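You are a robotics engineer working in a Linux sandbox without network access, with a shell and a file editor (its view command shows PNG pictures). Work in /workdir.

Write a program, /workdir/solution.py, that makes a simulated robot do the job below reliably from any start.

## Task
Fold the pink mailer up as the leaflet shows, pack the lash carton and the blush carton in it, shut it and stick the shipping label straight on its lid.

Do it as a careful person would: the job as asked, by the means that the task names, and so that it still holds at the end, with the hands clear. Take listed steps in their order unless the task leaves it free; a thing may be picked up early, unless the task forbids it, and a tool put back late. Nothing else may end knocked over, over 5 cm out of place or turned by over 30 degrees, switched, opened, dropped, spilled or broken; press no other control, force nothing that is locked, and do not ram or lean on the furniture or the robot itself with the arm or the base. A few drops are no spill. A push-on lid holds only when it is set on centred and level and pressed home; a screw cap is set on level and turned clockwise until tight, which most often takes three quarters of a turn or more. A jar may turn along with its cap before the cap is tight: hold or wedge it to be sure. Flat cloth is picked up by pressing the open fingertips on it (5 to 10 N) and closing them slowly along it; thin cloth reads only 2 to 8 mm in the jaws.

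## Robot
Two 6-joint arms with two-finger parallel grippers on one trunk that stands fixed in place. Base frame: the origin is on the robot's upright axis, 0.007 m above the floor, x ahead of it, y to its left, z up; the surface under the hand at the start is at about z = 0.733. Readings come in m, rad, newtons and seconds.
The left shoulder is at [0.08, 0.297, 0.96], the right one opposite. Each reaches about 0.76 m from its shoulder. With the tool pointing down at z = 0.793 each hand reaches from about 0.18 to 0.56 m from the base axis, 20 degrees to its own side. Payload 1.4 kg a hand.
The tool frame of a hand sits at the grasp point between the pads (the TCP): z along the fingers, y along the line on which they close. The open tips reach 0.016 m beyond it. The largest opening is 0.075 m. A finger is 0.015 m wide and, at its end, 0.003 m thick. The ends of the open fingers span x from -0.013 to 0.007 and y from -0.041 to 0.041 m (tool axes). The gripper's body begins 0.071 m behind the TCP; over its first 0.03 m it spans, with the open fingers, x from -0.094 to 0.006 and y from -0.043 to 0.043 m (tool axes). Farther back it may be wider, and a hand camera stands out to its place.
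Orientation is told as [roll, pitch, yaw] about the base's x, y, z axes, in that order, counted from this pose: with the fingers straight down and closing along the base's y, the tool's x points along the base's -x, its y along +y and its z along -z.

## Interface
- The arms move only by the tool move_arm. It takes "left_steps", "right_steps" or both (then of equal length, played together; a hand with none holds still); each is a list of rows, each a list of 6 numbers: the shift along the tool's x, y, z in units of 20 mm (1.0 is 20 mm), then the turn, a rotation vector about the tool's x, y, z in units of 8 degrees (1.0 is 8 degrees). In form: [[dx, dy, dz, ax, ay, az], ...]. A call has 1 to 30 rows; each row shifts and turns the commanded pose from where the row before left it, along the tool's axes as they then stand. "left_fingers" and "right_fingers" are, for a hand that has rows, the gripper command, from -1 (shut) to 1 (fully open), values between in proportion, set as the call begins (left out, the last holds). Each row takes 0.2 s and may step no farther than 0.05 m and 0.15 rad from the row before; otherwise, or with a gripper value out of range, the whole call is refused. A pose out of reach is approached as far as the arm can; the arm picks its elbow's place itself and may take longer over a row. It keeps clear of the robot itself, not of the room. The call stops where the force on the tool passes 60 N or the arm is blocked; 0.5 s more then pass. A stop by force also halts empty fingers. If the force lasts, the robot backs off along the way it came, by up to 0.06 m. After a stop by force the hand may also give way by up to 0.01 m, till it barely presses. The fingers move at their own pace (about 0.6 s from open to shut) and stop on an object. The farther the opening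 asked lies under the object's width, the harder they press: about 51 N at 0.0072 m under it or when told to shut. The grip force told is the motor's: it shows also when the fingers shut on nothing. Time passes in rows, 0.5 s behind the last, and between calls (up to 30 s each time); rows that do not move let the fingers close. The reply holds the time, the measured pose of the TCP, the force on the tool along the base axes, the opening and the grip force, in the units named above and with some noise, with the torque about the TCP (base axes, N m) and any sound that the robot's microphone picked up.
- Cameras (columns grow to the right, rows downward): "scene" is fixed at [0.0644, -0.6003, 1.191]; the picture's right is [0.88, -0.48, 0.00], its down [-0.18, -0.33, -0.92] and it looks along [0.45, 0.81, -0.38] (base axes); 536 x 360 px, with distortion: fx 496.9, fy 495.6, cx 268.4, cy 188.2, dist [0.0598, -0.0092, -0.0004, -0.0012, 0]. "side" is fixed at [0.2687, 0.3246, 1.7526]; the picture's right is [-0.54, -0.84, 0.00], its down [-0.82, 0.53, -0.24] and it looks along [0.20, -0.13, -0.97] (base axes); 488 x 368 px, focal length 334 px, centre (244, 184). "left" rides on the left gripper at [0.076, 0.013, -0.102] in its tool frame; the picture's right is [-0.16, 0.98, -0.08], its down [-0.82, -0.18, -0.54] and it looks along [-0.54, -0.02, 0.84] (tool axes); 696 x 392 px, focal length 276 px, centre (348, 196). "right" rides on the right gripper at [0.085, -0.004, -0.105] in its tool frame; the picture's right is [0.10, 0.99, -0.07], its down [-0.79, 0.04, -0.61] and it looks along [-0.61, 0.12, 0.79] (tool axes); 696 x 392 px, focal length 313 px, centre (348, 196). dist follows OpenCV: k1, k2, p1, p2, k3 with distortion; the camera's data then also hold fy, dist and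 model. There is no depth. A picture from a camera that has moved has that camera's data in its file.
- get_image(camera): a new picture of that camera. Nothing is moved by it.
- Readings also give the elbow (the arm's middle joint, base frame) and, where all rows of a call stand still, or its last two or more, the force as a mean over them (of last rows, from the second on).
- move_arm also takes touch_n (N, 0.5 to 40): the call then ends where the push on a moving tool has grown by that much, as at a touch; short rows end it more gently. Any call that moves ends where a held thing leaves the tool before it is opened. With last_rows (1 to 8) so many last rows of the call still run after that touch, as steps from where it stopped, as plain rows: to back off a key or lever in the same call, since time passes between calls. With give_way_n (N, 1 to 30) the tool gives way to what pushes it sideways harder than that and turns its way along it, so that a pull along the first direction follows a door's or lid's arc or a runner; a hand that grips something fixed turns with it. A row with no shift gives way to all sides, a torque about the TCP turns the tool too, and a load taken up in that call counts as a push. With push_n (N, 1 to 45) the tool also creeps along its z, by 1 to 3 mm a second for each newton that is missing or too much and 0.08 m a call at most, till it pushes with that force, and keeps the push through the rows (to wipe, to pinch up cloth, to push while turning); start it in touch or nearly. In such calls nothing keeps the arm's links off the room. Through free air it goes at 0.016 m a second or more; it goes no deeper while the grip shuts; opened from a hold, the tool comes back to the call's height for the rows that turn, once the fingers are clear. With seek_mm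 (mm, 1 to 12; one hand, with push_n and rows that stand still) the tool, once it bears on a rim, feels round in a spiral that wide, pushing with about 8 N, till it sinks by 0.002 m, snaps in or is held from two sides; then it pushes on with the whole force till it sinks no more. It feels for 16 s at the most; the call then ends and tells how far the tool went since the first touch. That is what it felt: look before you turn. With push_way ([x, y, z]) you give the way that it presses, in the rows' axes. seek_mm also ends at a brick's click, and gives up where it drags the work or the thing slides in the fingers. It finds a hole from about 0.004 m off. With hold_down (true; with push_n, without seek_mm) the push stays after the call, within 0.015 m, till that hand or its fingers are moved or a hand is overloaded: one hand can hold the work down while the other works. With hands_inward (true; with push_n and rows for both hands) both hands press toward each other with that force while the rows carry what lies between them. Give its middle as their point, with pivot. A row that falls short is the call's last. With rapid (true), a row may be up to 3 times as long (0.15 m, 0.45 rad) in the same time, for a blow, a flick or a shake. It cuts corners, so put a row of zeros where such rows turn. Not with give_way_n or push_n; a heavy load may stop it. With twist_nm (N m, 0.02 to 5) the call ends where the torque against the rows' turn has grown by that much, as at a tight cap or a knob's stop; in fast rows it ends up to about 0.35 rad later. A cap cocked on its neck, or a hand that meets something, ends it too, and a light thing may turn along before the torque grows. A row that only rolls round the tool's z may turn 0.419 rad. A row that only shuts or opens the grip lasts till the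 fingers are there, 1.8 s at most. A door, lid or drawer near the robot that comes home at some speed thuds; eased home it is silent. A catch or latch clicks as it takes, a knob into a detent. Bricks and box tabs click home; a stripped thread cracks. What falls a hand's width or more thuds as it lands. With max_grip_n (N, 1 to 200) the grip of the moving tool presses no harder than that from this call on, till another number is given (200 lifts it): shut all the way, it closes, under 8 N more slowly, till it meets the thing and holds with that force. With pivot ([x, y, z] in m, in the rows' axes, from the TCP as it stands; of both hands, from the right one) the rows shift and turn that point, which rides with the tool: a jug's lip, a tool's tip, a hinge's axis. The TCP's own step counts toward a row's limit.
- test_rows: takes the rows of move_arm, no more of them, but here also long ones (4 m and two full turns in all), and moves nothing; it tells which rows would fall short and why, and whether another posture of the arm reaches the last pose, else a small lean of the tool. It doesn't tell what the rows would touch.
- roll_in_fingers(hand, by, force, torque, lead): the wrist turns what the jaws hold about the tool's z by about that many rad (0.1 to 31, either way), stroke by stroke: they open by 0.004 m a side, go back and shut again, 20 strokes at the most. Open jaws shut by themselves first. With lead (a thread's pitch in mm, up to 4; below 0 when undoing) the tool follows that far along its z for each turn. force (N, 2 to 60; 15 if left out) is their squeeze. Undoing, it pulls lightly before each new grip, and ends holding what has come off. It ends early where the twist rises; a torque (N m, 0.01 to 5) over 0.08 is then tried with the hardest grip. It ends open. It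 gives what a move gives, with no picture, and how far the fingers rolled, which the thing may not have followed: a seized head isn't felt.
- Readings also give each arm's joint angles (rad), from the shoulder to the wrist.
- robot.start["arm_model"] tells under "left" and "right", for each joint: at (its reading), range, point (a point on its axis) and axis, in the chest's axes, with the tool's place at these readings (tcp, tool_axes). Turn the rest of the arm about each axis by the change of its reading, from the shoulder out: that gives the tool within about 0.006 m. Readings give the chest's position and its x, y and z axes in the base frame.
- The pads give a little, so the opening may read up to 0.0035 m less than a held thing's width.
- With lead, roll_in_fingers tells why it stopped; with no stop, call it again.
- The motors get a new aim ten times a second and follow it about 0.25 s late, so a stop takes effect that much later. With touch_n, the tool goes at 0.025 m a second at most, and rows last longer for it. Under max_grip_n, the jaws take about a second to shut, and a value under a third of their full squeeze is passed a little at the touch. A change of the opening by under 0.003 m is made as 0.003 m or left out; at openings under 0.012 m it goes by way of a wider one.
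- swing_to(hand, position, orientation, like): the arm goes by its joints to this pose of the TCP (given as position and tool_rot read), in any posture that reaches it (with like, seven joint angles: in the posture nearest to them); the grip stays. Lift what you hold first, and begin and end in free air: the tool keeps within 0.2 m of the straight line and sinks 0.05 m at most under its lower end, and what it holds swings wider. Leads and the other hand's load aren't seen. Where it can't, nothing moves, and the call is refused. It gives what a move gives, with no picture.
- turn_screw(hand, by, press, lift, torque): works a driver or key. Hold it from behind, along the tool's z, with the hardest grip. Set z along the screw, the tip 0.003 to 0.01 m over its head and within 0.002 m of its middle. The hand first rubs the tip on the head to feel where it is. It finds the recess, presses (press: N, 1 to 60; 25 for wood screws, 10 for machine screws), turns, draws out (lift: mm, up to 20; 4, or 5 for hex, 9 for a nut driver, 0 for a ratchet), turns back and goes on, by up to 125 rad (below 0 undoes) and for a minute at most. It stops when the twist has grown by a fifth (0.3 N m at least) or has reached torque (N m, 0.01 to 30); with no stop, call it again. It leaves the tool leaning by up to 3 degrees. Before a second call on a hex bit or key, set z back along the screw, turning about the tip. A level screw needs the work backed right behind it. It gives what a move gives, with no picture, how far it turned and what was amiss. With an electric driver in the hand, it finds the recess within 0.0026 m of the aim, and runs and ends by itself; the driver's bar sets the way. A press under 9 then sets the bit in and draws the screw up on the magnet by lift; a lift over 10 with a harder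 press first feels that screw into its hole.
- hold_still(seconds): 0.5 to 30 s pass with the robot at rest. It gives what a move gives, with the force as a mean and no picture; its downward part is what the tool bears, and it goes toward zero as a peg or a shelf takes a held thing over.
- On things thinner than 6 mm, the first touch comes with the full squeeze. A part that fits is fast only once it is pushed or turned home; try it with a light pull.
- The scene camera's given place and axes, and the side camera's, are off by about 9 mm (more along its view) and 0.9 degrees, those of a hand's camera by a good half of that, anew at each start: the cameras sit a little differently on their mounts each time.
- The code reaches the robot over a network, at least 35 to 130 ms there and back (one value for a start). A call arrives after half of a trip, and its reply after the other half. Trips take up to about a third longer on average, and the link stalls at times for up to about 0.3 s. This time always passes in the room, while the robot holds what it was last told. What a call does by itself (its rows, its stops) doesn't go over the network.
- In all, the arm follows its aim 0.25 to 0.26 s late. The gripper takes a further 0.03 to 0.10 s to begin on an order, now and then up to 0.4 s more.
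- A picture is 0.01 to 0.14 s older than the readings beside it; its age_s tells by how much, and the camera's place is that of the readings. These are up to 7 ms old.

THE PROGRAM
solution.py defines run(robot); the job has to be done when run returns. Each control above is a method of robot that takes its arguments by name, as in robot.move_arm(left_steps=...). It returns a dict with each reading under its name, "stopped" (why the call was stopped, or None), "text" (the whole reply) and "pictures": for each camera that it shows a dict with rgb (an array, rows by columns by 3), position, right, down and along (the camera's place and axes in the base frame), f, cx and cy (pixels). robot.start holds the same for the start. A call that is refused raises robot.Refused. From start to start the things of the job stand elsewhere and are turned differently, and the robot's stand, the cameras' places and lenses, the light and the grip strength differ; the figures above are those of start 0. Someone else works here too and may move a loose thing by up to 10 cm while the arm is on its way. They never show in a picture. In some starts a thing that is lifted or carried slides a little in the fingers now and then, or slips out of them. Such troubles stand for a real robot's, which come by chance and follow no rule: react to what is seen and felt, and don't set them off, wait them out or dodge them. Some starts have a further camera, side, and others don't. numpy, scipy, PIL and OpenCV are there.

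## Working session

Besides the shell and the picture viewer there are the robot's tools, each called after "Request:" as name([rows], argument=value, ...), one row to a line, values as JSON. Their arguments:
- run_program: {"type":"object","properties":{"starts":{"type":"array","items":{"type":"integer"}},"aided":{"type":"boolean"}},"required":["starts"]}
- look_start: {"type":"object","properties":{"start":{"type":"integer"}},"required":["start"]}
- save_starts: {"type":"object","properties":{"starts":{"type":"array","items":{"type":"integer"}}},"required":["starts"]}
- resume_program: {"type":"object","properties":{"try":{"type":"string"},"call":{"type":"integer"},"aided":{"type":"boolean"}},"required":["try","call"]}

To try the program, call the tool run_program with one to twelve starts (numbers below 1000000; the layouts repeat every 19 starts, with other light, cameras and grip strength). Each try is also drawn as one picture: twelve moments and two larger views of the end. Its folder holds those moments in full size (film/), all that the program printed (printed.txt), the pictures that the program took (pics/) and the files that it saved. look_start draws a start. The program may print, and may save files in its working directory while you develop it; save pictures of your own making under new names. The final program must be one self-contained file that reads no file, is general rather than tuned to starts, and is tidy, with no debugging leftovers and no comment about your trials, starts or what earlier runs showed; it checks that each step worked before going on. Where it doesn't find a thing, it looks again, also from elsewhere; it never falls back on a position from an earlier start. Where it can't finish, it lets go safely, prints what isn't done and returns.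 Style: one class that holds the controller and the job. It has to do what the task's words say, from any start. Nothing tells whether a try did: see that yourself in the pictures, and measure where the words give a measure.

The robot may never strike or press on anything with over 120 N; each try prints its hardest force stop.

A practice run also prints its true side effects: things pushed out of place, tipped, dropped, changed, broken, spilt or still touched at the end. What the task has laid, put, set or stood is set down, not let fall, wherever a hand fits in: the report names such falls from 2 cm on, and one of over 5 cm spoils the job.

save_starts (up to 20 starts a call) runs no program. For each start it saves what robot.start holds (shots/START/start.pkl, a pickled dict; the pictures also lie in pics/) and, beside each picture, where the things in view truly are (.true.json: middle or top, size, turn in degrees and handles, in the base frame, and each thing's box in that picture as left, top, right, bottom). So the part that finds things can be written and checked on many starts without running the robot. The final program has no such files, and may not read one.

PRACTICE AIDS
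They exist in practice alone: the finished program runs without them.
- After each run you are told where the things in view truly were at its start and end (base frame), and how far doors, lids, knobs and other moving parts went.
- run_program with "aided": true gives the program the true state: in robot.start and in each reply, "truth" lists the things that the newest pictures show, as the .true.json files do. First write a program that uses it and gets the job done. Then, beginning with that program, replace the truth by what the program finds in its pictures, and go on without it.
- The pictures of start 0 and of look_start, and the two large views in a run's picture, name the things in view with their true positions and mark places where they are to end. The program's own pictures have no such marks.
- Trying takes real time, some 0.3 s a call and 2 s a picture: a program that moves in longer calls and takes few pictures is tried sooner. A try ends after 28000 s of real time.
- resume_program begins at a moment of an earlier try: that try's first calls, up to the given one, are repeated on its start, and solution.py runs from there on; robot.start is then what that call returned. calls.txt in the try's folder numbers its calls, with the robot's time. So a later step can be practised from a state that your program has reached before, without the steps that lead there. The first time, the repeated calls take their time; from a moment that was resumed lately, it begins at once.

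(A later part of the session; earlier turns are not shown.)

```bash
cd /workdir && ./last.sh | sed 's/array//g' | tr -s ' ' | cut -c1-220
```

```text
## runs/097_start201
['left_joint angles', 'right_joint angles']
at 2.9 (([1.3, 0.5, 2.4]), ([ 0.2, -0.3, -0.2, 0.3, -0.2, -0. ])) (([0.5, 1. , 1.8]), ([ 0.2, -0.3, 0. , 0. , -0.3, -0.5]))
at 6.0 (([-1.4, -0.5, 0.2]), ([ 0.1, -0.5, 0.6, -0.4, -0.3, 0. ])) (([-0.3, 0.5, 0.5]), ([-0.1, 0. , -0.1, 0.2, 0.3, 0.1]))
at 8.2 (([-1. , 0.4, -0.8]), ([ 0.1, 0.1, 0.1, 0.1, -0.2, -0.1])) (([-2.3, -0.4, -1.5]), ([-0.1, 0.2, 0.2, 0.3, 0.2, 0.3]))
anchored 9.9 (([-1. , 0.4, -0.8]), ([ 0.2, 0.1, 0.1, 0.2, -0.3, -0.2])) (([-1.3, -0.4, -0.9]), ([-0.1, 0.2, -0. , 0.3, 0.3, 0.3]))
at 11.6 (([1.4, 0.4, 2.2]), ([ 0.3, -0.1, -0.5, 0.6, -0.5, -0.4])) (([ 0.9, -0.1, 3. ]), ([-0.2, -0.4, -0.2, 0.4, 0.4, 0.1]))
at 14.6 (([-1.3, -1.1, -0.5]), ([-0.1, -0.2, 0.4, -0.2, -0.3, 0.1])) (([-1.6, 1.2, 0.3]), ([ 0.2, -0.4, 0.4, -0.1, 0.1, -0.1]))
at 16.9 (([-0.6, 0.4, -0.4]), ([ 0. , -0. , 0.1, 0. , 0.1, -0.1])) (([-1.5, -0.6, -2.2]), ([-0.2, 0.2, 0.3, -0. , 0.4, 0.1]))
off 17.7 (([ 5.3, -16.4, -5. ]), ([-3.3, -1. , 2.5, -5.7, 2.8, 4.1])) (([-1.5, -0.4, -2.2]), ([-0.2, 0.1, 0.4, -0.2, 0.3, 0.2]))
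anchored 18.5 (([-0.7, -1.4, 0.5]), ([-0.3, -0.3, 0.3, -0.3, 0.2, 0.2])) (([-1.5, -0.4, -2.2]), ([-0.2, 0.1, 0.4, -0.2, 0.3, 0.2]))
at 20.2 (([1.4, 0.3, 2.1]), ([ 0.2, -0.3, -0.1, -0. , -0.3, -0.2])) (([ 1.5, -0.3, 2. ]), ([-0.1, -0.2, -0.2, 0.2, -0.1, 0.2]))
at 23.2 (([-0.9, -1.2, 0.7]), ([-0.1, -0.5, 0.5, -0.4, -0.3, 0.2])) (([-0.5, 1.4, 0.8]), ([ 0.2, -0.5, 0.5, -0.5, 0.1, -0.3]))
at 25.5 (([-2.3, 0.3, -1.8]), ([ 0. , 0. , 0.4, 0. , -0.1, -0.1])) (([ 0.6, -0.5, -0. ]), ([-0.2, -0.1, 0.1, -0.3, 0.1, 0. ]))
Mon Jan 4 22:49:47 UTC 2027
```

```bash
cd /workdir && wc -l src/*.py dev/*.py rep.py | tail -50 && cat b.sh build.sh && cat src/a_head.py
```

```text
   409 src/a_head.py
   160 src/b_core.py
   142 src/c_calib.py
   185 src/c_see.py
   116 src/c_track.py
    98 src/d_plan.py
   293 src/e_fold.py
    69 src/f_lid.py
   120 src/f_pack.py
    54 src/g_label.py
   156 src/h_job.py
     4 src/z_run.py
    58 dev/base0.py
    12 dev/chain.py
   123 dev/devlib.py
    15 dev/e1.py
    54 dev/e10.py
    64 dev/e10_v4.py
    30 dev/e11.py
    19 dev/e12.py
     6 dev/e13.py
    12 dev/e14.py
    21 dev/e15.py
     9 dev/e16.py
    24 dev/e17.py
    20 dev/e18.py
    21 dev/e19.py
    20 dev/e2.py
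     4 dev/e20.py
    10 dev/e21.py
    16 dev/e22.py
    37 dev/e3.py
    30 dev/e30.py
    29 dev/e4.py
    27 dev/e5.py
    17 dev/e6.py
    23 dev/e7.py
    27 dev/e8.py
    19 dev/e9.py
   201 dev/e_fold_old.py
   208 dev/e_fold_v2.py
   227 dev/e_fold_v3.py
   281 dev/e_fold_v4.py
    29 dev/kin.py
     1 dev/none.py
    57 dev/vis0.py
    11 dev/x.py
   177 rep.py
  3745 total
#!/bin/bash
# b.sh K : dev build that runs K steps
cd /workdir; K=$1 ./build.sh dev/e30.py
#!/bin/bash
# build.sh exp.py : dev build ; build.sh : final
cd /workdir
if [ -n "$1" ]; then cat src/[a-y]_*.py dev/devlib.py $@ > solution.py; echo "K=${K:-99}" >> solution.py; cat src/[a-y]_*.py dev/devlib.py > lib.py; else cat src/*.py > solution.py; fi
python3 -m py_compile solution.py
"""Folds a roll-end mailer with two arms, packs two cartons in it, shuts it and labels it.

Lengths are in mm, forces in N and angles in rad unless a name or comment says degrees.
A pose is a 4x4 matrix. The mailer's frame lies on the table under the middle of its floor,
with x toward a side wall, y toward the lid and z up.
"""
import re
from contextlib import suppress
from functools import partial
from itertools import product

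import cv2
import numpy as np
from scipy import ndimage
from scipy.optimize import least_squares, minimize
from scipy.spatial.transform import Rotation

DEG = np.pi / 180
SIDE = {"left": 1, "right": -1}
OTHER = {"left": "right", "right": "left"}

# The arm: each joint's axis, the link behind it, its range, its motor's stiffness in N mm / rad,
# and how far it gives, unseen by the motor, for each rad that the motor gives.
AXES = (2, 1, 1, 1, 0, 2)
LINKS = np.array([[20, 0, 0], [0, 0, 264], [245, 0, 60], [0, 0, -74], [0, 0, 0], [-44, 0, -166.3]])
LOW = np.array([-2.58, -1.536, -1.536, -3.107, -1.536, -2.059])
HIGH = np.array([2.58, 2.059, 1.483, -0.035, 1.536, 2.059])
STIFFNESS = np.array([80, 80, 80, 10, 10, 10]) * 1e3
GIVE = np.array([0.24, 0.11, 0.04, 0.12, 0.08, 0.1])
DOWN = np.diag([-1.0, 1.0, -1.0])
TIP = np.array([0.0, 0.0, 16.0])
BASE = np.eye(4)
SLACK = np.zeros((2, 3))

# The arm's shape as rows of balls: the frame that carries a row, its first and last ball (x, y, z, radius), its count.
SHAPE = [(frame, np.linspace(first, last, count)) for frame, first, last, count in (
    (6, (0, 0, 10, 6), (-8, 0, -50, 16), 5), (6, (-12, 0, -4, 6), (-79, 0, -55, 10), 5),
    (6, (-85, -35, -67, 11), (-85, 35, -67, 11), 4), (6, (-5, -35, -67, 11), (-5, 35, -67, 11), 4),
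    (6, (-45, -33, -67, 13), (-45, 33, -67, 13), 3), (6, (-44, 0, -100, 30), (-44, 0, -166, 33), 4),
    (6, (92, 0, -115, 20), (92, 0, -115, 20), 1), (6, (65, 0, -112, 8), (0, 0, -108, 8), 4),
    (3, (20, 0, -74, 34), (64, 0, -74, 36), 3), (3, (0, -20, 0, 33), (0, 20, 0, 33), 2),
    (2, (0, 0, 40, 45), (205, 0, 60, 35), 6))]

# Poses of the left hand for calibrating on the blank: x, y, height over the table, roll, pitch, yaw.
SURVEY = ((280, 170, 200, 0, 6, -20), (330, 200, 130, -30, 0, -10), (400, 230, 140, 0, -20, -80),
          (470, 230, 130, 15, 15, -105), (370, 230, 160, -5, 5, -65), (400, 150, 140, -20, -25, 10),
          (300, 160, 130, -10, 18, 25))

# Poses for looking round the table, given in the same way.
ROUNDS = ((400, 380, 200, 0, -25, 0), (270, 400, 195, 0, 8, 20), (420, 200, 200, 0, -30, -20),
          (370, 440, 190, 0, -20, 50), (300, 200, 195, 0, 0, -20))

# The label, how high it lies on its feeder, and the cartons' usual sizes.
LABEL = np.array([(30, -42.5, 0), (30, 42.5, 0), (-30, 42.5, 0), (-30, -42.5, 0)])
FEEDER_HEIGHT = 75
FEEDER_TOP = ((-35, 5), (35, 5), (35, 65), (-35, 65))
CARTONS = {"lash": np.array([96, 45]), "blush": np.array([52, 52])}
CARTON_HEIGHT = 17.5

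# The mailer's die cut.
CARD = 2.7
LID_TOP = 64.2
HALF_OUTLINE = np.array([
    (12, -119.5), (95, -119.5), (95, -117.5), (123, -115.5), (147, -101.5), (147, -62.5), (144, -58),
    (161.3, -58), (161.3, -53.6), (168, -53.6), (229, -51.3), (229, -40), (231.5, -38), (231.5, -20),
    (229, -18), (229, 18), (231.5, 20), (231.5, 38), (229, 40), (229, 51.3), (168, 53.6), (161.3, 53.6),
    (161.3, 58), (144, 58), (147, 62.5), (147, 101.5), (123, 115.5), (95, 117.5), (91, 119.4), (87.2, 122),
    (98, 124.5), (110, 131.5), (121, 142.5), (131, 155), (140.3, 170), (140.3, 205), (87.2, 222.5),
    (87.2, 229.2), (82, 229.2), (82, 266), (80.5, 273.7), (76.1, 280.1), (69.7, 284.5), (62, 286)])
OUTLINE = np.r_[HALF_OUTLINE, HALF_OUTLINE[::-1] * [-1, 1], [(-9, -113), (-4, -109), (4, -109), (9, -113)]]
OUTLINE = np.c_[OUTLINE, np.full(len(OUTLINE), CARD)]
HUB = np.array([0, 45, 0])

# Where the right hand passes lower than the feeder's top while it folds its side.
RIGHT_SWEEP = ((300, -125, 0), (335, -34, 0), (320, 56, 0), (275, 175, 0))

# Nooks of the outline that face each other: a fingertip's seat in the one and in the other (x, y, way out in degrees).
NOOKS = [((-114, 124, 166), (114, 124, 14))]
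for far_nook in ((154, 65, 45), (114, 124, 14), (89, 230, 37)):
    NOOKS += [((-154, -65, -135), far_nook), ((154, -65, -45), (-far_nook[0], far_nook[1], 180 - far_nook[2]))]

# Its panels: the one it hangs on, the way from there, how far out its crease lies, and its corners on the blank.
PANELS = {
    "floor": (None, (0, 0), 0, [(-98.2, -56.5), (98.2, -56.5), (98.2, 56.5), (-98.2, 56.5)]),
    "front": ("floor", (0, -1), 56.5, [(95, -56.5), (-95, -56.5), (-95, -119.4), (95, -119.4)]),
    "back": ("floor", (0, 1), 56.5, [(-95, 56.5), (95, 56.5), (95, 119.4), (-95, 119.4)]),
    "lid": ("back", (0, 1), 119.4, [(-87.2, 119.4), (87.2, 119.4), (87.2, 229.2), (-87.2, 229.2)]),
    "tuck": ("lid", (0, 1), 229.2, [(-82, 229.2), (82, 229.2), (82, 270), (76, 281), (66, 286),
                                    (-66, 286), (-76, 281), (-82, 270)]),
    **{f"{side} {name}": (parent.format(side), (-sign, 0), crease, [(-sign * x, y) for x, y in corners])
       for side, sign in SIDE.items() for name, parent, crease, corners in (
           ("front ear", "front", 95, [(95, -59.5), (95, -117.5), (123, -115.5), (147, -101.5), (147, -62.5)]),
           ("back ear", "back", 95, [(95, 59.5), (95, 117.5), (123, 115.5), (147, 101.5), (147, 62.5)]),
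           ("outer", "floor", 98.2, [(98.2, -58), (98.2, 58), (161.3, 58), (161.3, -58)]),
           ("top", "{} outer", 161.3, [(161.3, -53.6), (161.3, 53.6), (168, 53.6), (168, -53.6)]),
           ("inner", "{} top", 168, [(168, -53.6), (168, 53.6), (229, 51.3), (229, -51.3)]),
           ("wing", "lid", 87.2, [(87.2, 222.5), (87.2, 122), (98, 124.5), (110, 131.5), (121, 142.5),
                                  (131, 155), (140.3, 170), (140.3, 205)]))}}

# How far the creases that don't stay within 0 to 100 degrees may be found bent.
SWING = {"ear": (-56, 101), "lid": (-52, 93), "wing": (-12, 113), "tuck": (-12, 113)}


def require(condition, trouble):
    if not condition:
        raise RuntimeError(trouble)


def turn(axis, angle):
    """Rotation matrix about the x, y or z axis (0, 1, 2)."""
    c, s = np.cos(angle), np.sin(angle)
    i, j = (axis + 1) % 3, (axis + 2) % 3
    rot = np.eye(3)
    rot[i, i], rot[i, j], rot[j, i], rot[j, j] = c, -s, s, c
    return rot


def from_rotvec(vec):
    return cv2.Rodrigues(np.array(vec, float))[0]


def to_rotvec(rot):
    return Rotation.from_matrix(rot).as_rotvec()


def pose(place=(0, 0, 0), rot=None):
    out = np.eye(4)
    out[:3, 3] = place
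    if rot is not None:
        out[:3, :3] = rot
    return out


def nudge(six):
    """The small pose given by a shift and a rotation vector."""
    return pose(six[:3], from_rotvec(six[3:]))


def level_pose(x, y, z, yaw):
    return pose((x, y, z), turn(2, yaw))


def yaw_of(frame):
    return np.arctan2(frame[1, 0], frame[0, 0])


def invert(frame):
    return pose(-frame[:3, :3].T @ frame[:3, 3], frame[:3, :3].T)


def carry(frame, points):
    return np.asarray(points, float) @ frame[:3, :3].T + frame[:3, 3]


def between(a, b, share):
    spin = to_rotvec(a[:3, :3].T @ b[:3, :3])
    return pose(a[:3, 3] + share * (b[:3, 3] - a[:3, 3]), a[:3, :3] @ from_rotvec(share * spin))


def unit(vec):
    vec = np.asarray(vec, float)
    return vec / (np.linalg.norm(vec, axis=-1, keepdims=True) + 1e-12)


def wrap(angle, period=2 * np.pi):
    return (angle + period / 2) % period - period / 2


def hand_rot(roll, pitch, yaw):
    """A hand's orientation from angles in degrees, counted from fingers down and closing along y."""
    return turn(2, yaw * DEG) @ turn(1, pitch * DEG) @ turn(0, roll * DEG) @ DOWN


def slant(lean, heading):
    """The direction that leans from straight down toward a heading, both in degrees."""
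    return turn(2, heading * DEG) @ [np.sin(lean * DEG), 0, -np.cos(lean * DEG)]


def aimed(along, camera):
    """A hand's orientation from the way its fingers point and the side on which its camera stands."""
    along = unit(along)
    closing = unit(np.cross(along, camera))
    return np.array([np.cross(closing, along), closing, along]).T


def spot(frame, place, rot, push=(0, 0, 0), at=None):
    """A point of a path, given in a frame: the fingertips' pose, and their force and torque for a push at a point."""
    torque = np.zeros(3) if at is None else np.cross(np.subtract(at, place), push)
    return frame @ pose(place, rot), np.array([push, torque]) @ frame[:3, :3].T


def folded(angles):
    """For each panel, the pose that takes it from the flat blank to where the creases' angles (degrees) put it."""
    frames = {"floor": BASE}
    for name, (parent, way, crease, _) in PANELS.items():
        if parent:
            rot = from_rotvec(np.array([way[1], -way[0], 0]) * angles.get(name, 0) * DEG)
            hinge = np.array([way[0] * crease, way[1] * crease, CARD / 2])
            frames[name] = frames[parent] @ pose(hinge - rot @ hinge, rot)
    return frames


def arm_frames(hand, joints):
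    """The frames at the six joints, each turned by its joint, and then the tool's."""
    place, rot, frames = np.array([60.0, 300 * SIDE[hand], 960]), np.eye(3), []
    for axis, angle, link in zip(AXES, joints, LINKS):
        rot = rot @ turn(axis, angle)
        frames.append(pose(place, rot))
        place = place + rot @ link
    return frames + [pose(place, rot @ DOWN)]


def arm_joints(hand, tool):
    """The joint angles for a tool pose, and how far they are from their limits (below 0: out of reach)."""
    rot = tool[:3, :3] @ DOWN
    wrist = tool[:3, 3] - rot @ LINKS[5] - [60, 300 * SIDE[hand], 960]
    yaw = np.arctan2(wrist[1], wrist[0])
    rest = turn(2, -yaw) @ rot
    pitch = np.arctan2(rest[0, 2], rest[2, 2])
    out, up = np.hypot(wrist[0], wrist[1]) - 20 + 74 * np.sin(pitch), wrist[2] + 74 * np.cos(pitch)
    span, upper, fore = np.hypot(out, up), 264, np.hypot(245, 60)
    shoulder = np.arctan2(out, up) - np.arccos(np.clip((upper**2 + span**2 - fore**2) / (2 * upper * span), -1, 1))
    elbow = np.arccos(np.clip((span**2 - upper**2 - fore**2) / (2 * upper * fore), -1, 1)) - np.arctan2(245, 60)
    joints = np.array([yaw, shoulder, elbow, pitch - shoulder - elbow,
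                       -np.arcsin(np.clip(rest[1, 2], -1, 1)), np.arctan2(rest[1, 0], rest[1, 1])])
    return joints, min((joints - LOW).min(), (HIGH - joints).min(), (upper + fore - span) / 100)


def within_reach(hand, tip, joints):
    """The fingertip pose nearest to tip that the arm can take from these joint angles; it gives up orientation first."""
    if arm_joints(hand, tip @ pose(-TIP))[1] >= 0.07:
        return tip

    def misfit(x):
        gap = invert(tip) @ arm_frames(hand, x)[6] @ pose(TIP)
        return np.r_[gap[:3, 3], 30 * to_rotvec(gap[:3, :3])]

    low, high = np.r_[LOW[:2] + 0.07, -1.0, LOW[3:] + 0.07], HIGH - 0.07
    fit = least_squares(misfit, np.clip(joints, low + 0.01, high - 0.01), bounds=(low, high), max_nfev=20, ftol=1e-3)
    return arm_frames(hand, fit.x)[6] @ pose(TIP)


def arm_balls(frames):
    """Balls (x, y, z, radius) that fill the hand and the forearm."""
    return np.concatenate([np.c_[carry(frames[index], row[:, :3]), row[:, 3]] for index, row in SHAPE])


def ball_gap(some, others):
    return (np.linalg.norm(some[:, None, :3] - others[:, :3], axis=2) - some[:, None, 3] - others[:, 3]).min()


def block_gap(balls, frame, half):
    """How far the nearest of the balls is from a block, given by its middle's frame and half its size."""
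    beyond = np.abs(carry(invert(frame), balls[:, :3])) - half
    return (np.linalg.norm(np.maximum(beyond, 0), axis=1) + np.minimum(beyond.max(1), 0) - balls[:, 3]).min()


def body_gap(frames):
    """How far the hand is from where the robot's own guard stops it in front of the shoulders."""
    guard = np.c_[carry(frames[6], [(-32, 0, -67), (82, 0, -120), (-44, 0, -185)]), [93, 45, 45]]
    upper_arm = np.c_[np.linspace(frames[0][:3, 3] - [0, 0, 60], frames[2][:3, 3], 8), np.full(8, 30)]
    return min(block_gap(guard, pose((0, 0, 829)), (138, 440, 21)), ball_gap(guard[:2], upper_arm))


def joint_torques(frames, point, force, torque=None):
    """The torque about each joint of a force and a torque that act at a point of the hand."""
    places = np.array([f[:3, 3] for f in frames[:6]])
    axes = np.array([f[:3, axis] for f, axis in zip(frames, AXES)])
    return np.cross(axes, point - places) @ force + (0 if torque is None else axes @ torque)


def true_tool(hand, joints, errors):
    """The tool's pose, given the joints' zero errors (6), the give of elbow and wrist (3) and a shift (3)."""
    frames = arm_frames(hand, joints)
    sag = joint_torques(frames, carry(frames[6], (-44, 0, -105)), np.array([0, 0, -0.011]))
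    tool = arm_frames(hand, joints + errors[:6] + np.r_[0, 0, errors[6:9] * (sag[2:5] - [2.5, 0, 0]), 0])[6]
    tool[:3, 3] += errors[9:12]
    return tool


def camera_pose(picture):
    u, _, v = np.linalg.svd(np.array([picture["right"], picture["down"], picture["along"]]).T)
    return pose(1000 * np.asarray(picture["position"]), u @ v)


def project(view, points, eye=None):
    """Pixels (column, row) and depths of points in a view."""
    local = carry(invert(view["eye"] if eye is None else eye), points)
    depth = np.maximum(local[..., 2], 1)
    u, v = local[..., 0] / depth, local[..., 1] / depth
    if view.get("dist") is not None:
        k1, k2, p1, p2, k3 = view["dist"]
        r = np.minimum(u * u + v * v, 1)
        gain = 1 + r * (k1 + r * (k2 + r * k3))
        u, v = u * gain + 2 * p1 * u * v + p2 * (r + 2 * u * u), v * gain + p1 * (r + 2 * v * v) + 2 * p2 * u * v
    pixels = np.stack([view["f"] * u + view["cx"] - 0.5, view.get("fy", view["f"]) * v + view["cy"] - 0.5], -1)
    return pixels, local[..., 2]


def in_view(view, pixels, depth, border=3):
    rows, cols = view["rgb"].shape[:2]
    return (depth > 15) & (pixels >= border).all(-1) & (pixels < [cols - 1 - border, rows - 1 - border]).all(-1)


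def sample(image, pixels):
    """Interpolated values of an image at a 2-d array of pixels."""
    pixels = np.clip(pixels, -1e4, 1e4).astype(np.float32)
    return cv2.remap(image, pixels[..., 0], pixels[..., 1], cv2.INTER_LINEAR, borderMode=cv2.BORDER_REPLICATE)


def along_edges(corners, step, shortest=8):
    """Points spread along a closed polygon's longer edges, and the edges' directions there."""
    points, ways = [], []
    for a, b in zip(corners, np.roll(corners, -1, 0)):
        length = np.linalg.norm(b - a)
        if length >= shortest:
            count = max(1, int(length / step))
            points += [a + (b - a) * (i + 0.5) / count for i in range(count)]
            ways += [(b - a) / length] * count
    return np.array(points), np.array(ways)


def on_plane(view, pixels, height):
    """Where the rays through pixels of an undistorted view meet a level plane (x, y)."""
    rays = np.c_[(pixels + 0.5 - [view["cx"], view["cy"]]) / view["f"], np.ones(len(pixels))] @ view["eye"][:3, :3].T
    return view["eye"][:2, 3] + rays[:, :2] * (height - view["eye"][2, 3]) / np.minimum(rays[:, 2:], -0.05)


def match_shape(image, inner, outer, turns=range(0, 360, 4)):
    """Finds where a top view is high in one polygon and low in and around another: x, y, yaw and the mean contrast."""
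    best = (-np.inf,)
    for yaw in np.array(turns) * DEG:
        inside, around = (cv2.fillPoly(np.zeros((141, 141), np.float32), [np.int32(
            (np.array(corners)[:, :2] @ turn(2, yaw)[:2, :2].T / 5 + 70)[:, ::-1] * 16)], 1, shift=4)
            for corners in (inner, outer))
        around = cv2.dilate(around, np.ones((9, 9), np.uint8))
        score = cv2.filter2D(np.float32(image), -1, inside - 0.5 * around * (1 - inside), borderType=cv2.BORDER_CONSTANT)
        best = max(best, (score.max() / inside.sum(), *np.unravel_index(score.argmax(), score.shape), yaw))
    contrast, row, col, yaw = best
    return 5 * row, 5 * col - 800, yaw, contrast


def log_colour(rgb):
    return np.log(cv2.GaussianBlur(rgb.astype(np.float32), (0, 0), 0.7) + 12)


def log_pink(rgb):
    """How pink each pixel is; neither brightness nor a colour cast changes the differences."""
    return log_colour(rgb) @ np.float32([1, -2, 1])


def strongest_step(image, usable, pixels, normals, reach):
    """Where the image falls most steeply along each normal: offsets in pixels and heights of the steps."""
    offsets = np.arange(-reach - 3, reach + 3.01, 0.5)
    lines = pixels[:, None] + offsets[None, :, None] * normals[:, None]
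    values, good = sample(image, lines), sample(usable.astype(np.float32), lines) > 0.5
    fall = 0.65 * (values[:, 4:-8] - values[:, 8:-4] + values[:, 5:-7] - values[:, 7:-5])
    index = np.arange(len(fall))
    best = (fall * (good[:, 12:] & good[:, :-12])).argmax(1).clip(1, fall.shape[1] - 2)
    before, peak, after = (fall[index, best + i] for i in (-1, 0, 1))
    fine = ((before - after) / (before + after - 2 * peak - 1e-9) / 4).clip(-0.5, 0.5)
    return offsets[6:-6][best] + fine, peak * (good[index, best] & good[index, best + 12])


def follow_edges(views, place, choose, size, reaches):
    """Fits a model to where the views' images fall off across its edges.

    place gives the edges' points for size numbers, each in units of its own doubt; choose gives for them and a view
    the outward normals and which points show. reaches tell, round by round, how far to search, in mm.
    Returns the numbers, and for each point in how many views it fitted and in how many it should have.
    """
    numbers = np.zeros(size)
    for reach in reaches:
        points, matches = place(numbers), []
        for view in views:
            pixels, depth = project(view, points)
            normals, shown = choose(view, numbers)
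            shown = shown & in_view(view, pixels, depth)
            span = int(np.clip(reach * view["f"] / np.median(depth[shown] if shown.any() else 500), 2, 40))
            offset, height = strongest_step(view["image"], view["usable"], pixels, normals, span)
            found = shown & (height > 0.3)
            shown &= sample(np.float32(view["usable"]), pixels[None])[0] > 0.5
            matches.append((view, found, shown, (pixels + offset[:, None] * normals)[found], normals[found] / max(0.7, span / 5)))

        def misfits(x):
            moved = place(x)
            return [((project(view, moved[found])[0] - targets) * across).sum(1) for view, found, _, targets, across in matches]

        numbers = least_squares(lambda x: np.concatenate(misfits(x) + [x / 2] * 8), numbers, loss="cauchy", max_nfev=8).x
    fitted = np.zeros(len(points))
    for (_, found, *_), misfit in zip(matches, misfits(numbers)):
        fitted[found] += np.abs(misfit) < 3
    return numbers, fitted, sum(shown | found for _, found, shown, *_ in matches)


def panel_model():
    """The panels' corners (eight each), points along their edges and the points a step on, each with its panel's index."""
    groups = [[], [], []]
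    for index, (*_, corners) in enumerate(PANELS.values()):
        points, ways = along_edges(np.array(corners), 12)
        for group, places in zip(groups, ((corners + corners[-1:] * 4)[:8], points, points + 12 * ways)):
            group += [(index, x, y, CARD / 2, 1) for x, y in places]
    return [(np.array(group)[:, 0].astype(int), np.array(group)[:, 1:]) for group in groups]


MODEL = panel_model()
EXTENTS = np.array([np.r_[np.max(c, 0) + np.min(c, 0), np.ptp(c, 0) - 2] / 2 for *_, c in PANELS.values()])
```

```bash
cd /workdir && cat src/b_core.py src/h_job.py src/z_run.py
```

```text
class MailerJob:
    """The controller of both arms and the job that they do."""

    def __init__(self, robot):
        self.robot = robot
        self.reading = robot.start
        self.aim = {hand: self.read_tool(hand) for hand in SIDE}
        self.errors = {hand: np.zeros(12) for hand in SIDE}
        self.trim = {hand: np.zeros(6) for hand in SIDE}
        self.goal = {hand: (self.aim[hand] @ pose(TIP), SLACK) for hand in SIDE}
        self.load = {hand: SLACK for hand in SIDE}
        pictures = robot.start["pictures"]
        self.mount = {hand: invert(self.aim[hand]) @ camera_pose(pictures[hand]) for hand in SIDE}
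        self.fixed_eye = {name: camera_pose(pictures[name]) for name in pictures if name not in SIDE}
        self.table = 740.0
        self.middle = 0.0
        self.box = pose((400, 0, self.table))
        self.label = self.corner = None
        self.cartons, self.places, self.way_back = {}, {}, {}
        self.rolled, self.adrift = set(), set()
        self.angles = dict.fromkeys(PANELS, 0.0)
        self.heard = []
        self.colours, self.unhidden = {}, {}

    # ---------------------------------------------------------------- readings

    def read_tool(self, hand):
        rot = Rotation.from_euler("xyz", self.reading[hand + "_tool_rot"]).as_matrix() @ DOWN
        return pose(1000 * np.asarray(self.reading[hand + "_position"]), rot)

    def read_joints(self, hand):
        return arm_joints(hand, self.read_tool(hand))[0]

    def tool(self, hand):
        joints = self.read_joints(hand)
        if self.goal[hand][1].any():
            joints -= GIVE * (arm_joints(hand, self.aim[hand])[0] - self.trim[hand] - joints)
        return true_tool(hand, joints, self.errors[hand])

    def tip(self, hand):
        """The pose of the point midway between the fingertips."""
        return self.tool(hand) @ pose(TIP)

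    def opening(self, hand):
        return 1000 * self.reading[hand + "_gripper_width"]

    def force(self, hand):
        return np.asarray(self.reading[hand + "_wrist_force"], float)

    def look(self, camera):
        view = dict(self.robot.get_image(camera=camera)["pictures"][camera], name=camera)
        if camera in SIDE:
            view.update(joints=self.read_joints(camera), eye=self.tool(camera) @ self.mount[camera])
        else:
            view.update(eye=self.fixed_eye[camera])
        return view

    # ---------------------------------------------------------------- motion

    def motor_joints(self, hand, tip):
        """The joint readings at which the fingertips truly have this pose."""
        wanted = tip @ pose(-TIP)
        target = arm_joints(hand, wanted)[0]
        joints = target
        for _ in range(2):
            joints = joints + target - arm_joints(hand, true_tool(hand, joints, self.errors[hand]))[0]
        return joints

    def command(self, hand, tip, push):
        """The tool pose to ask for, so that the soft arm has its fingertips at tip while they push with push."""
        possible = within_reach(hand, tip, self.read_joints(hand))
        gap = invert(tip) @ possible
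        if np.linalg.norm(gap[:3, 3]) > 10 or np.linalg.norm(to_rotvec(gap[:3, :3])) > 0.5:
            raise RuntimeError(f"the {hand} hand can't reach {tip[:3, 3].round()}")
        bent(self, hand, gap)
        joints = self.motor_joints(hand, possible)
        joints += self.trim[hand] + joint_torques(arm_frames(hand, joints), tip[:3, 3], *push) * (1 + GIVE) / STIFFNESS
        return arm_frames(hand, np.clip(joints, LOW + 0.04, HIGH - 0.04))[6]

    def braced(self, hand, tip, push):
        """The path point at which a hand that holds the mailer down meets the other hand's sideways push."""
        here, force = self.goal[hand][0], -0.8 * push[0] * [1, 1, 0]
        twist = np.cross((tip - here)[:3, 3], force) * [0, 0, self.opening(hand) > 1]
        return here, self.load[hand] + [force, twist]

    def move(self, fingers=None, speed=150, squeeze=None, **paths):
        """Takes the hands together through lists of (fingertip pose, push), at most at speed in mm/s.

        A hand that has no list and holds the mailer down pushes back against the other.
        """
        self.load.update({hand: path[-1][1] for hand, path in paths.items()})
        for hand in set(SIDE) - set(paths):
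            if self.load[hand][0, 2] < -12 and self.goal[hand][0][2, 3] < self.table + 60:
                paths[hand] = [self.braced(hand, *point) for point in paths[OTHER[hand]]]
        stops = {hand: [] for hand in paths}
        for index in range(max(map(len, paths.values()))):
            goals = {hand: path[min(index, len(path) - 1)] for hand, path in paths.items()}
            count = 1
            for hand, (tip, push) in goals.items():
                step = invert(self.goal[hand][0]) @ tip
                count = max(count, np.linalg.norm(step[:3, 3]) / (0.2 * speed),
                            np.linalg.norm(to_rotvec(step[:3, :3])) / 0.125,
                            np.linalg.norm(push[0] - self.goal[hand][1][0]) / 6)
            count = int(np.ceil(count))
            for hand, (tip, push) in goals.items():
                start, load = self.goal[hand]
                stops[hand] += [self.command(hand, between(start, tip, i / count), load + (push - load) * i / count)
                                for i in range(1, count + 1)]
                self.goal[hand] = (tip, push)
        options = {hand + "_fingers": width / 37.5 - 1 for hand, width in (fingers or {}).items()}
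        self.send(stops, options if squeeze is None else dict(options, max_grip_n=squeeze))

    def send(self, stops, options):
        """Turns commanded tool poses into rows and plays them; a call that ends as the jaws' load gives way goes on."""
        rows, served = {hand: [] for hand in stops}, []
        for index, aims in enumerate(zip(*stops.values())):
            steps = [invert(self.aim[hand]) @ aim for hand, aim in zip(stops, aims)]
            count = int(max(max(np.linalg.norm(s[:3, 3]) / 48, np.linalg.norm(to_rotvec(s[:3, :3])) / 0.147)
                            for s in steps)) + 1
            served += [index] * count
            for hand, aim, step in zip(stops, aims, steps):
                spin = to_rotvec(step[:3, :3]) / count
                rows[hand] += [np.r_[from_rotvec(-i * spin) @ step[:3, 3] / count / 20, spin / (8 * DEG)].tolist()
                               for i in range(count)]
                self.aim[hand] = aim
        for first in range(0, len(served), 30):
            self.note(self.robot.move_arm(**{h + "_steps": r[first:first + 30] for h, r in rows.items()}, **options))
            why = self.reading["stopped"] or ("out of reach" if "out of reach" in self.reading["text"] else None)
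            if why:
                self.aim.update({hand: self.read_tool(hand) for hand in stops})
                self.adrift |= set(stops)
                slip = re.search(r"row (\d+).*left the tool", why)
                if slip:
                    index = served[first + int(slip[1]) - 1]
                    return self.send({hand: aims[index:] for hand, aims in stops.items()}, options)
                for hand in stops:
                    self.goal[hand], self.trim[hand], self.load[hand] = (self.tip(hand), SLACK), np.zeros(6), SLACK
                raise RuntimeError(f"a move fell short ({why})")

    def anchor(self, hand):
        """In free air, brings the arm's own command back in step with the aim; a stop leaves them apart."""
        aim, self.adrift = self.aim[hand], self.adrift - {hand}
        self.note(self.robot.swing_to(hand=hand, position=(aim[:3, 3] / 1000).tolist(), like=list(self.reading[hand + "_joint angles"]),
                                      orientation=Rotation.from_matrix(aim[:3, :3] @ DOWN).as_euler("xyz").tolist()))

    def note(self, reply):
        self.reading = reply
        self.heard += [line for line in reply["text"].splitlines() if "click" in line or "thud" in line]

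    def settle(self, *hands, within=1.0):
        """In free air, corrects the commands for what friction and weight keep the hands from their goals."""
        for _ in range(3):
            off = [h for h in hands if np.linalg.norm(self.tip(h)[:3, 3] - self.goal[h][0][:3, 3]) > within]
            if not off:
                break
            for hand in off:
                miss = self.motor_joints(hand, self.goal[hand][0]) - self.read_joints(hand)
                self.trim[hand] = np.clip(self.trim[hand] + 0.8 * miss, -0.04, 0.04)
            self.move(**{hand: [self.goal[hand]] for hand in off})


    # ---------------------------------------------------------------- the job, stage by stage

    def survey(self):
        self.look_round(self.calibrate())
        self.find_label()
        self.plan_places(); dprint({k: v[:2, 3].round().tolist() for k, v in self.places.items()}, self.corner[:2, 3])

    def lay_out(self):
        self.clear_room()
        self.locate(SIDE)
        self.bring_blank()

    def raise_walls(self):
        angles = self.angles
        if max(angles["front"], angles["back"]) < 12:
            self.bring_blank()
            self.bend_back_wall(self.places["walls"])
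            self.locate(["left"], {"back": 22, "left back ear": 22})
            require(angles["back"] >= 12, "the back wall stayed flat")
        if angles["front"] < 20:
            self.raise_front_wall()
        else:
            self.take_front_wall("right", partial(self.on_front_wall, "right", max(40, angles["front"])))
        self.crease_front_wall()
        self.raise_back_wall()
        self.leave_front_wall("right")
        self.locate(SIDE, {"front": 61, "back": 90, "lid": -32, "left back ear": -41, "right back ear": -41, "left front ear": 16})
        require(angles["front"] > 40 and angles["back"] > 70, "a wall sprang back too far")

    def build_side(self, hand):
        angles, outer, inner = self.angles, hand + " outer", hand + " inner"
        self.hold_front_wall(OTHER[hand], self.places[hand])
        self.locate([hand])
        if min(angles[outer], angles[inner]) < 70:
            for wall in ("back", "front") * 3:
                if angles[f"{hand} {wall} ear"] < 50:
                    self.fold_ear(hand, wall)
                    self.locate([hand], {f"{hand} {wall} ear": 85})
            require(min(angles[hand + " back ear"], angles[hand + " front ear"]) >= 50, "an ear sprang back too far")
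            if not self.rolled:
                self.right_back_wall(hand)
            if angles[outer] < 28:
                self.lift_side(hand)
                self.locate([hand], {outer: 44})
                require(angles[outer] >= 28, "the outer wall stayed down")
            self.roll_side(hand)
            self.let_go(hand, (0, -20, 90), 40)
            self.locate([hand], {outer: 90, inner: 86})
            require(min(angles[outer], angles[inner]) >= 70, "the inner wall did not lock")
        self.press_ridge(hand)
        self.leave_front_wall(OTHER[hand])
        self.locate(SIDE, {outer: 90, inner: 90})
        require(min(angles[outer], angles[inner]) >= 75, "the side came open again")
        loose = set(self.loose_creases()) | {hand + " top"}
        self.rolled.add(hand)
        angles.update(dict.fromkeys(loose - set(self.loose_creases()), 90))

    def pack(self):
        self.move(right=[self.near("right", (-260, -80, 150), slant(20, 25), slant(90, -120))])
        shifts = dict.fromkeys(CARTONS, 0)
        for _ in range(12):
            juts = self.look_into_tray()
            name = next((name for name in CARTONS if juts.get(name, np.inf) > 5 + 1.5 * shifts[name]), None)
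            if name is None:
                return self.locate(SIDE)
            if name in juts:
                self.shift_carton(name)
                shifts[name] += 1
            else:
                self.bring_carton(name)
        raise RuntimeError("a carton is not in its place in the tray")

    def bend_flaps(self, hand):
        """Folds the lid's wing on a hand's side; the right hand then creases the tuck flap too."""
        angles, wing = self.angles, hand + " wing"
        self.hold_front_wall(OTHER[hand], self.places["lid"] if hand == "left" else None)
        self.locate([hand])
        if angles[wing] < 70:
            if angles["lid"] < -12:
                self.raise_lid(hand)
                self.locate([hand], {"lid": 4})
            self.fold_wing(hand)
            self.locate([hand], {wing: 93})
            require(angles[wing] >= 70, "the wing sprang back too far")
        if hand == "right":
            self.fold_tuck(hand)
        self.leave_front_wall(OTHER[hand])
        self.locate(SIDE, {"lid": 0, "tuck": 44} if hand == "right" else ())
        require(hand == "left" or angles["tuck"] > 25, "the tuck flap sprang back too far")

    def shut(self):
        require(self.angles["lid"] < 25, "the lid stands half open")
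        self.shut_lid("right")
        self.angles["tuck"] = 90
        self.locate(SIDE, {"lid": 90})
        require(self.angles["lid"] > 84, "the lid is not home")

    def stick_label(self):
        if not self.label_on_lid():
            self.lay_label(*self.take_label())
            require(self.label_on_lid(), "the label does not lie straight on the lid")

    def label_on_lid(self):
        views = self.look_from(left=self.on_top(25, 0, 70))
        label = self.trace_label(views, self.box @ pose((0, 0, LID_TOP)), hidden=-99); cartons(self); dprint('on lid', label is not None and ((invert(self.box) @ label)[:2, 3], wrap(yaw_of(label) - yaw_of(self.box)) / DEG))
        self.move(speed=220, left=[self.stand_by("left")])
        return label is not None and abs(wrap(yaw_of(label) - yaw_of(self.box))) < 8 * DEG

    def back_off(self):
        """Puts back what a hand carries, lets go of the mailer and takes both hands clear."""
        for hand in sorted(SIDE, key=lambda name: -self.load[name][0, 2]):
            with suppress(RuntimeError):
                if hand in self.way_back:
                    self.move(speed=100, **{hand: self.rise(hand, 90) + self.way_back.pop(hand)})
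            with suppress(RuntimeError):
                here = self.tip(hand)
                self.move(fingers={hand: min(75, self.opening(hand) + 30)}, **{hand: [(here, SLACK)] * 3})
                self.move(**{hand: [(here @ pose((0, 0, -45)), SLACK)]})
            with suppress(RuntimeError):
                self.move(**{hand: self.rise(hand)})
            with suppress(RuntimeError):
                self.move(**{hand: [self.stand_by(hand)]})

    def stages(self):
        return {"finding the things": self.survey,
                "laying the blank out": self.lay_out,
                "raising the front and back walls": self.raise_walls,
                "folding the right side": partial(self.build_side, "right"),
                "folding the left side": partial(self.build_side, "left"),
                "packing the cartons": self.pack,
                "folding the left wing": partial(self.bend_flaps, "left"),
                "folding the right wing and the tuck flap": partial(self.bend_flaps, "right"),
                "shutting the lid": self.shut,
                "sticking the label on": self.stick_label}

    def attempt(self, name, stage):
        """Does a stage; after a trouble it backs off, sees how things stand and tries again. Tells whether it worked."""
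        for tries in range(4):
            try:
                if tries and self.places:
                    self.locate(SIDE, self.angles)
                stage()
                return True
            except (RuntimeError, self.robot.Refused) as trouble:
                print(f"Trouble while {name}: {trouble}."); troubled(self)
                self.back_off()
        return False

    def work(self):
        stages = self.stages()
        for index, (name, stage) in enumerate(stages.items()):
            if not self.attempt(name, stage):
                print("Not done: " + ", ".join(list(stages)[index:]) + ".")
                return
        print("The mailer is folded, packed, shut and labelled.")


def run(robot):
    MailerJob(robot).work()
```

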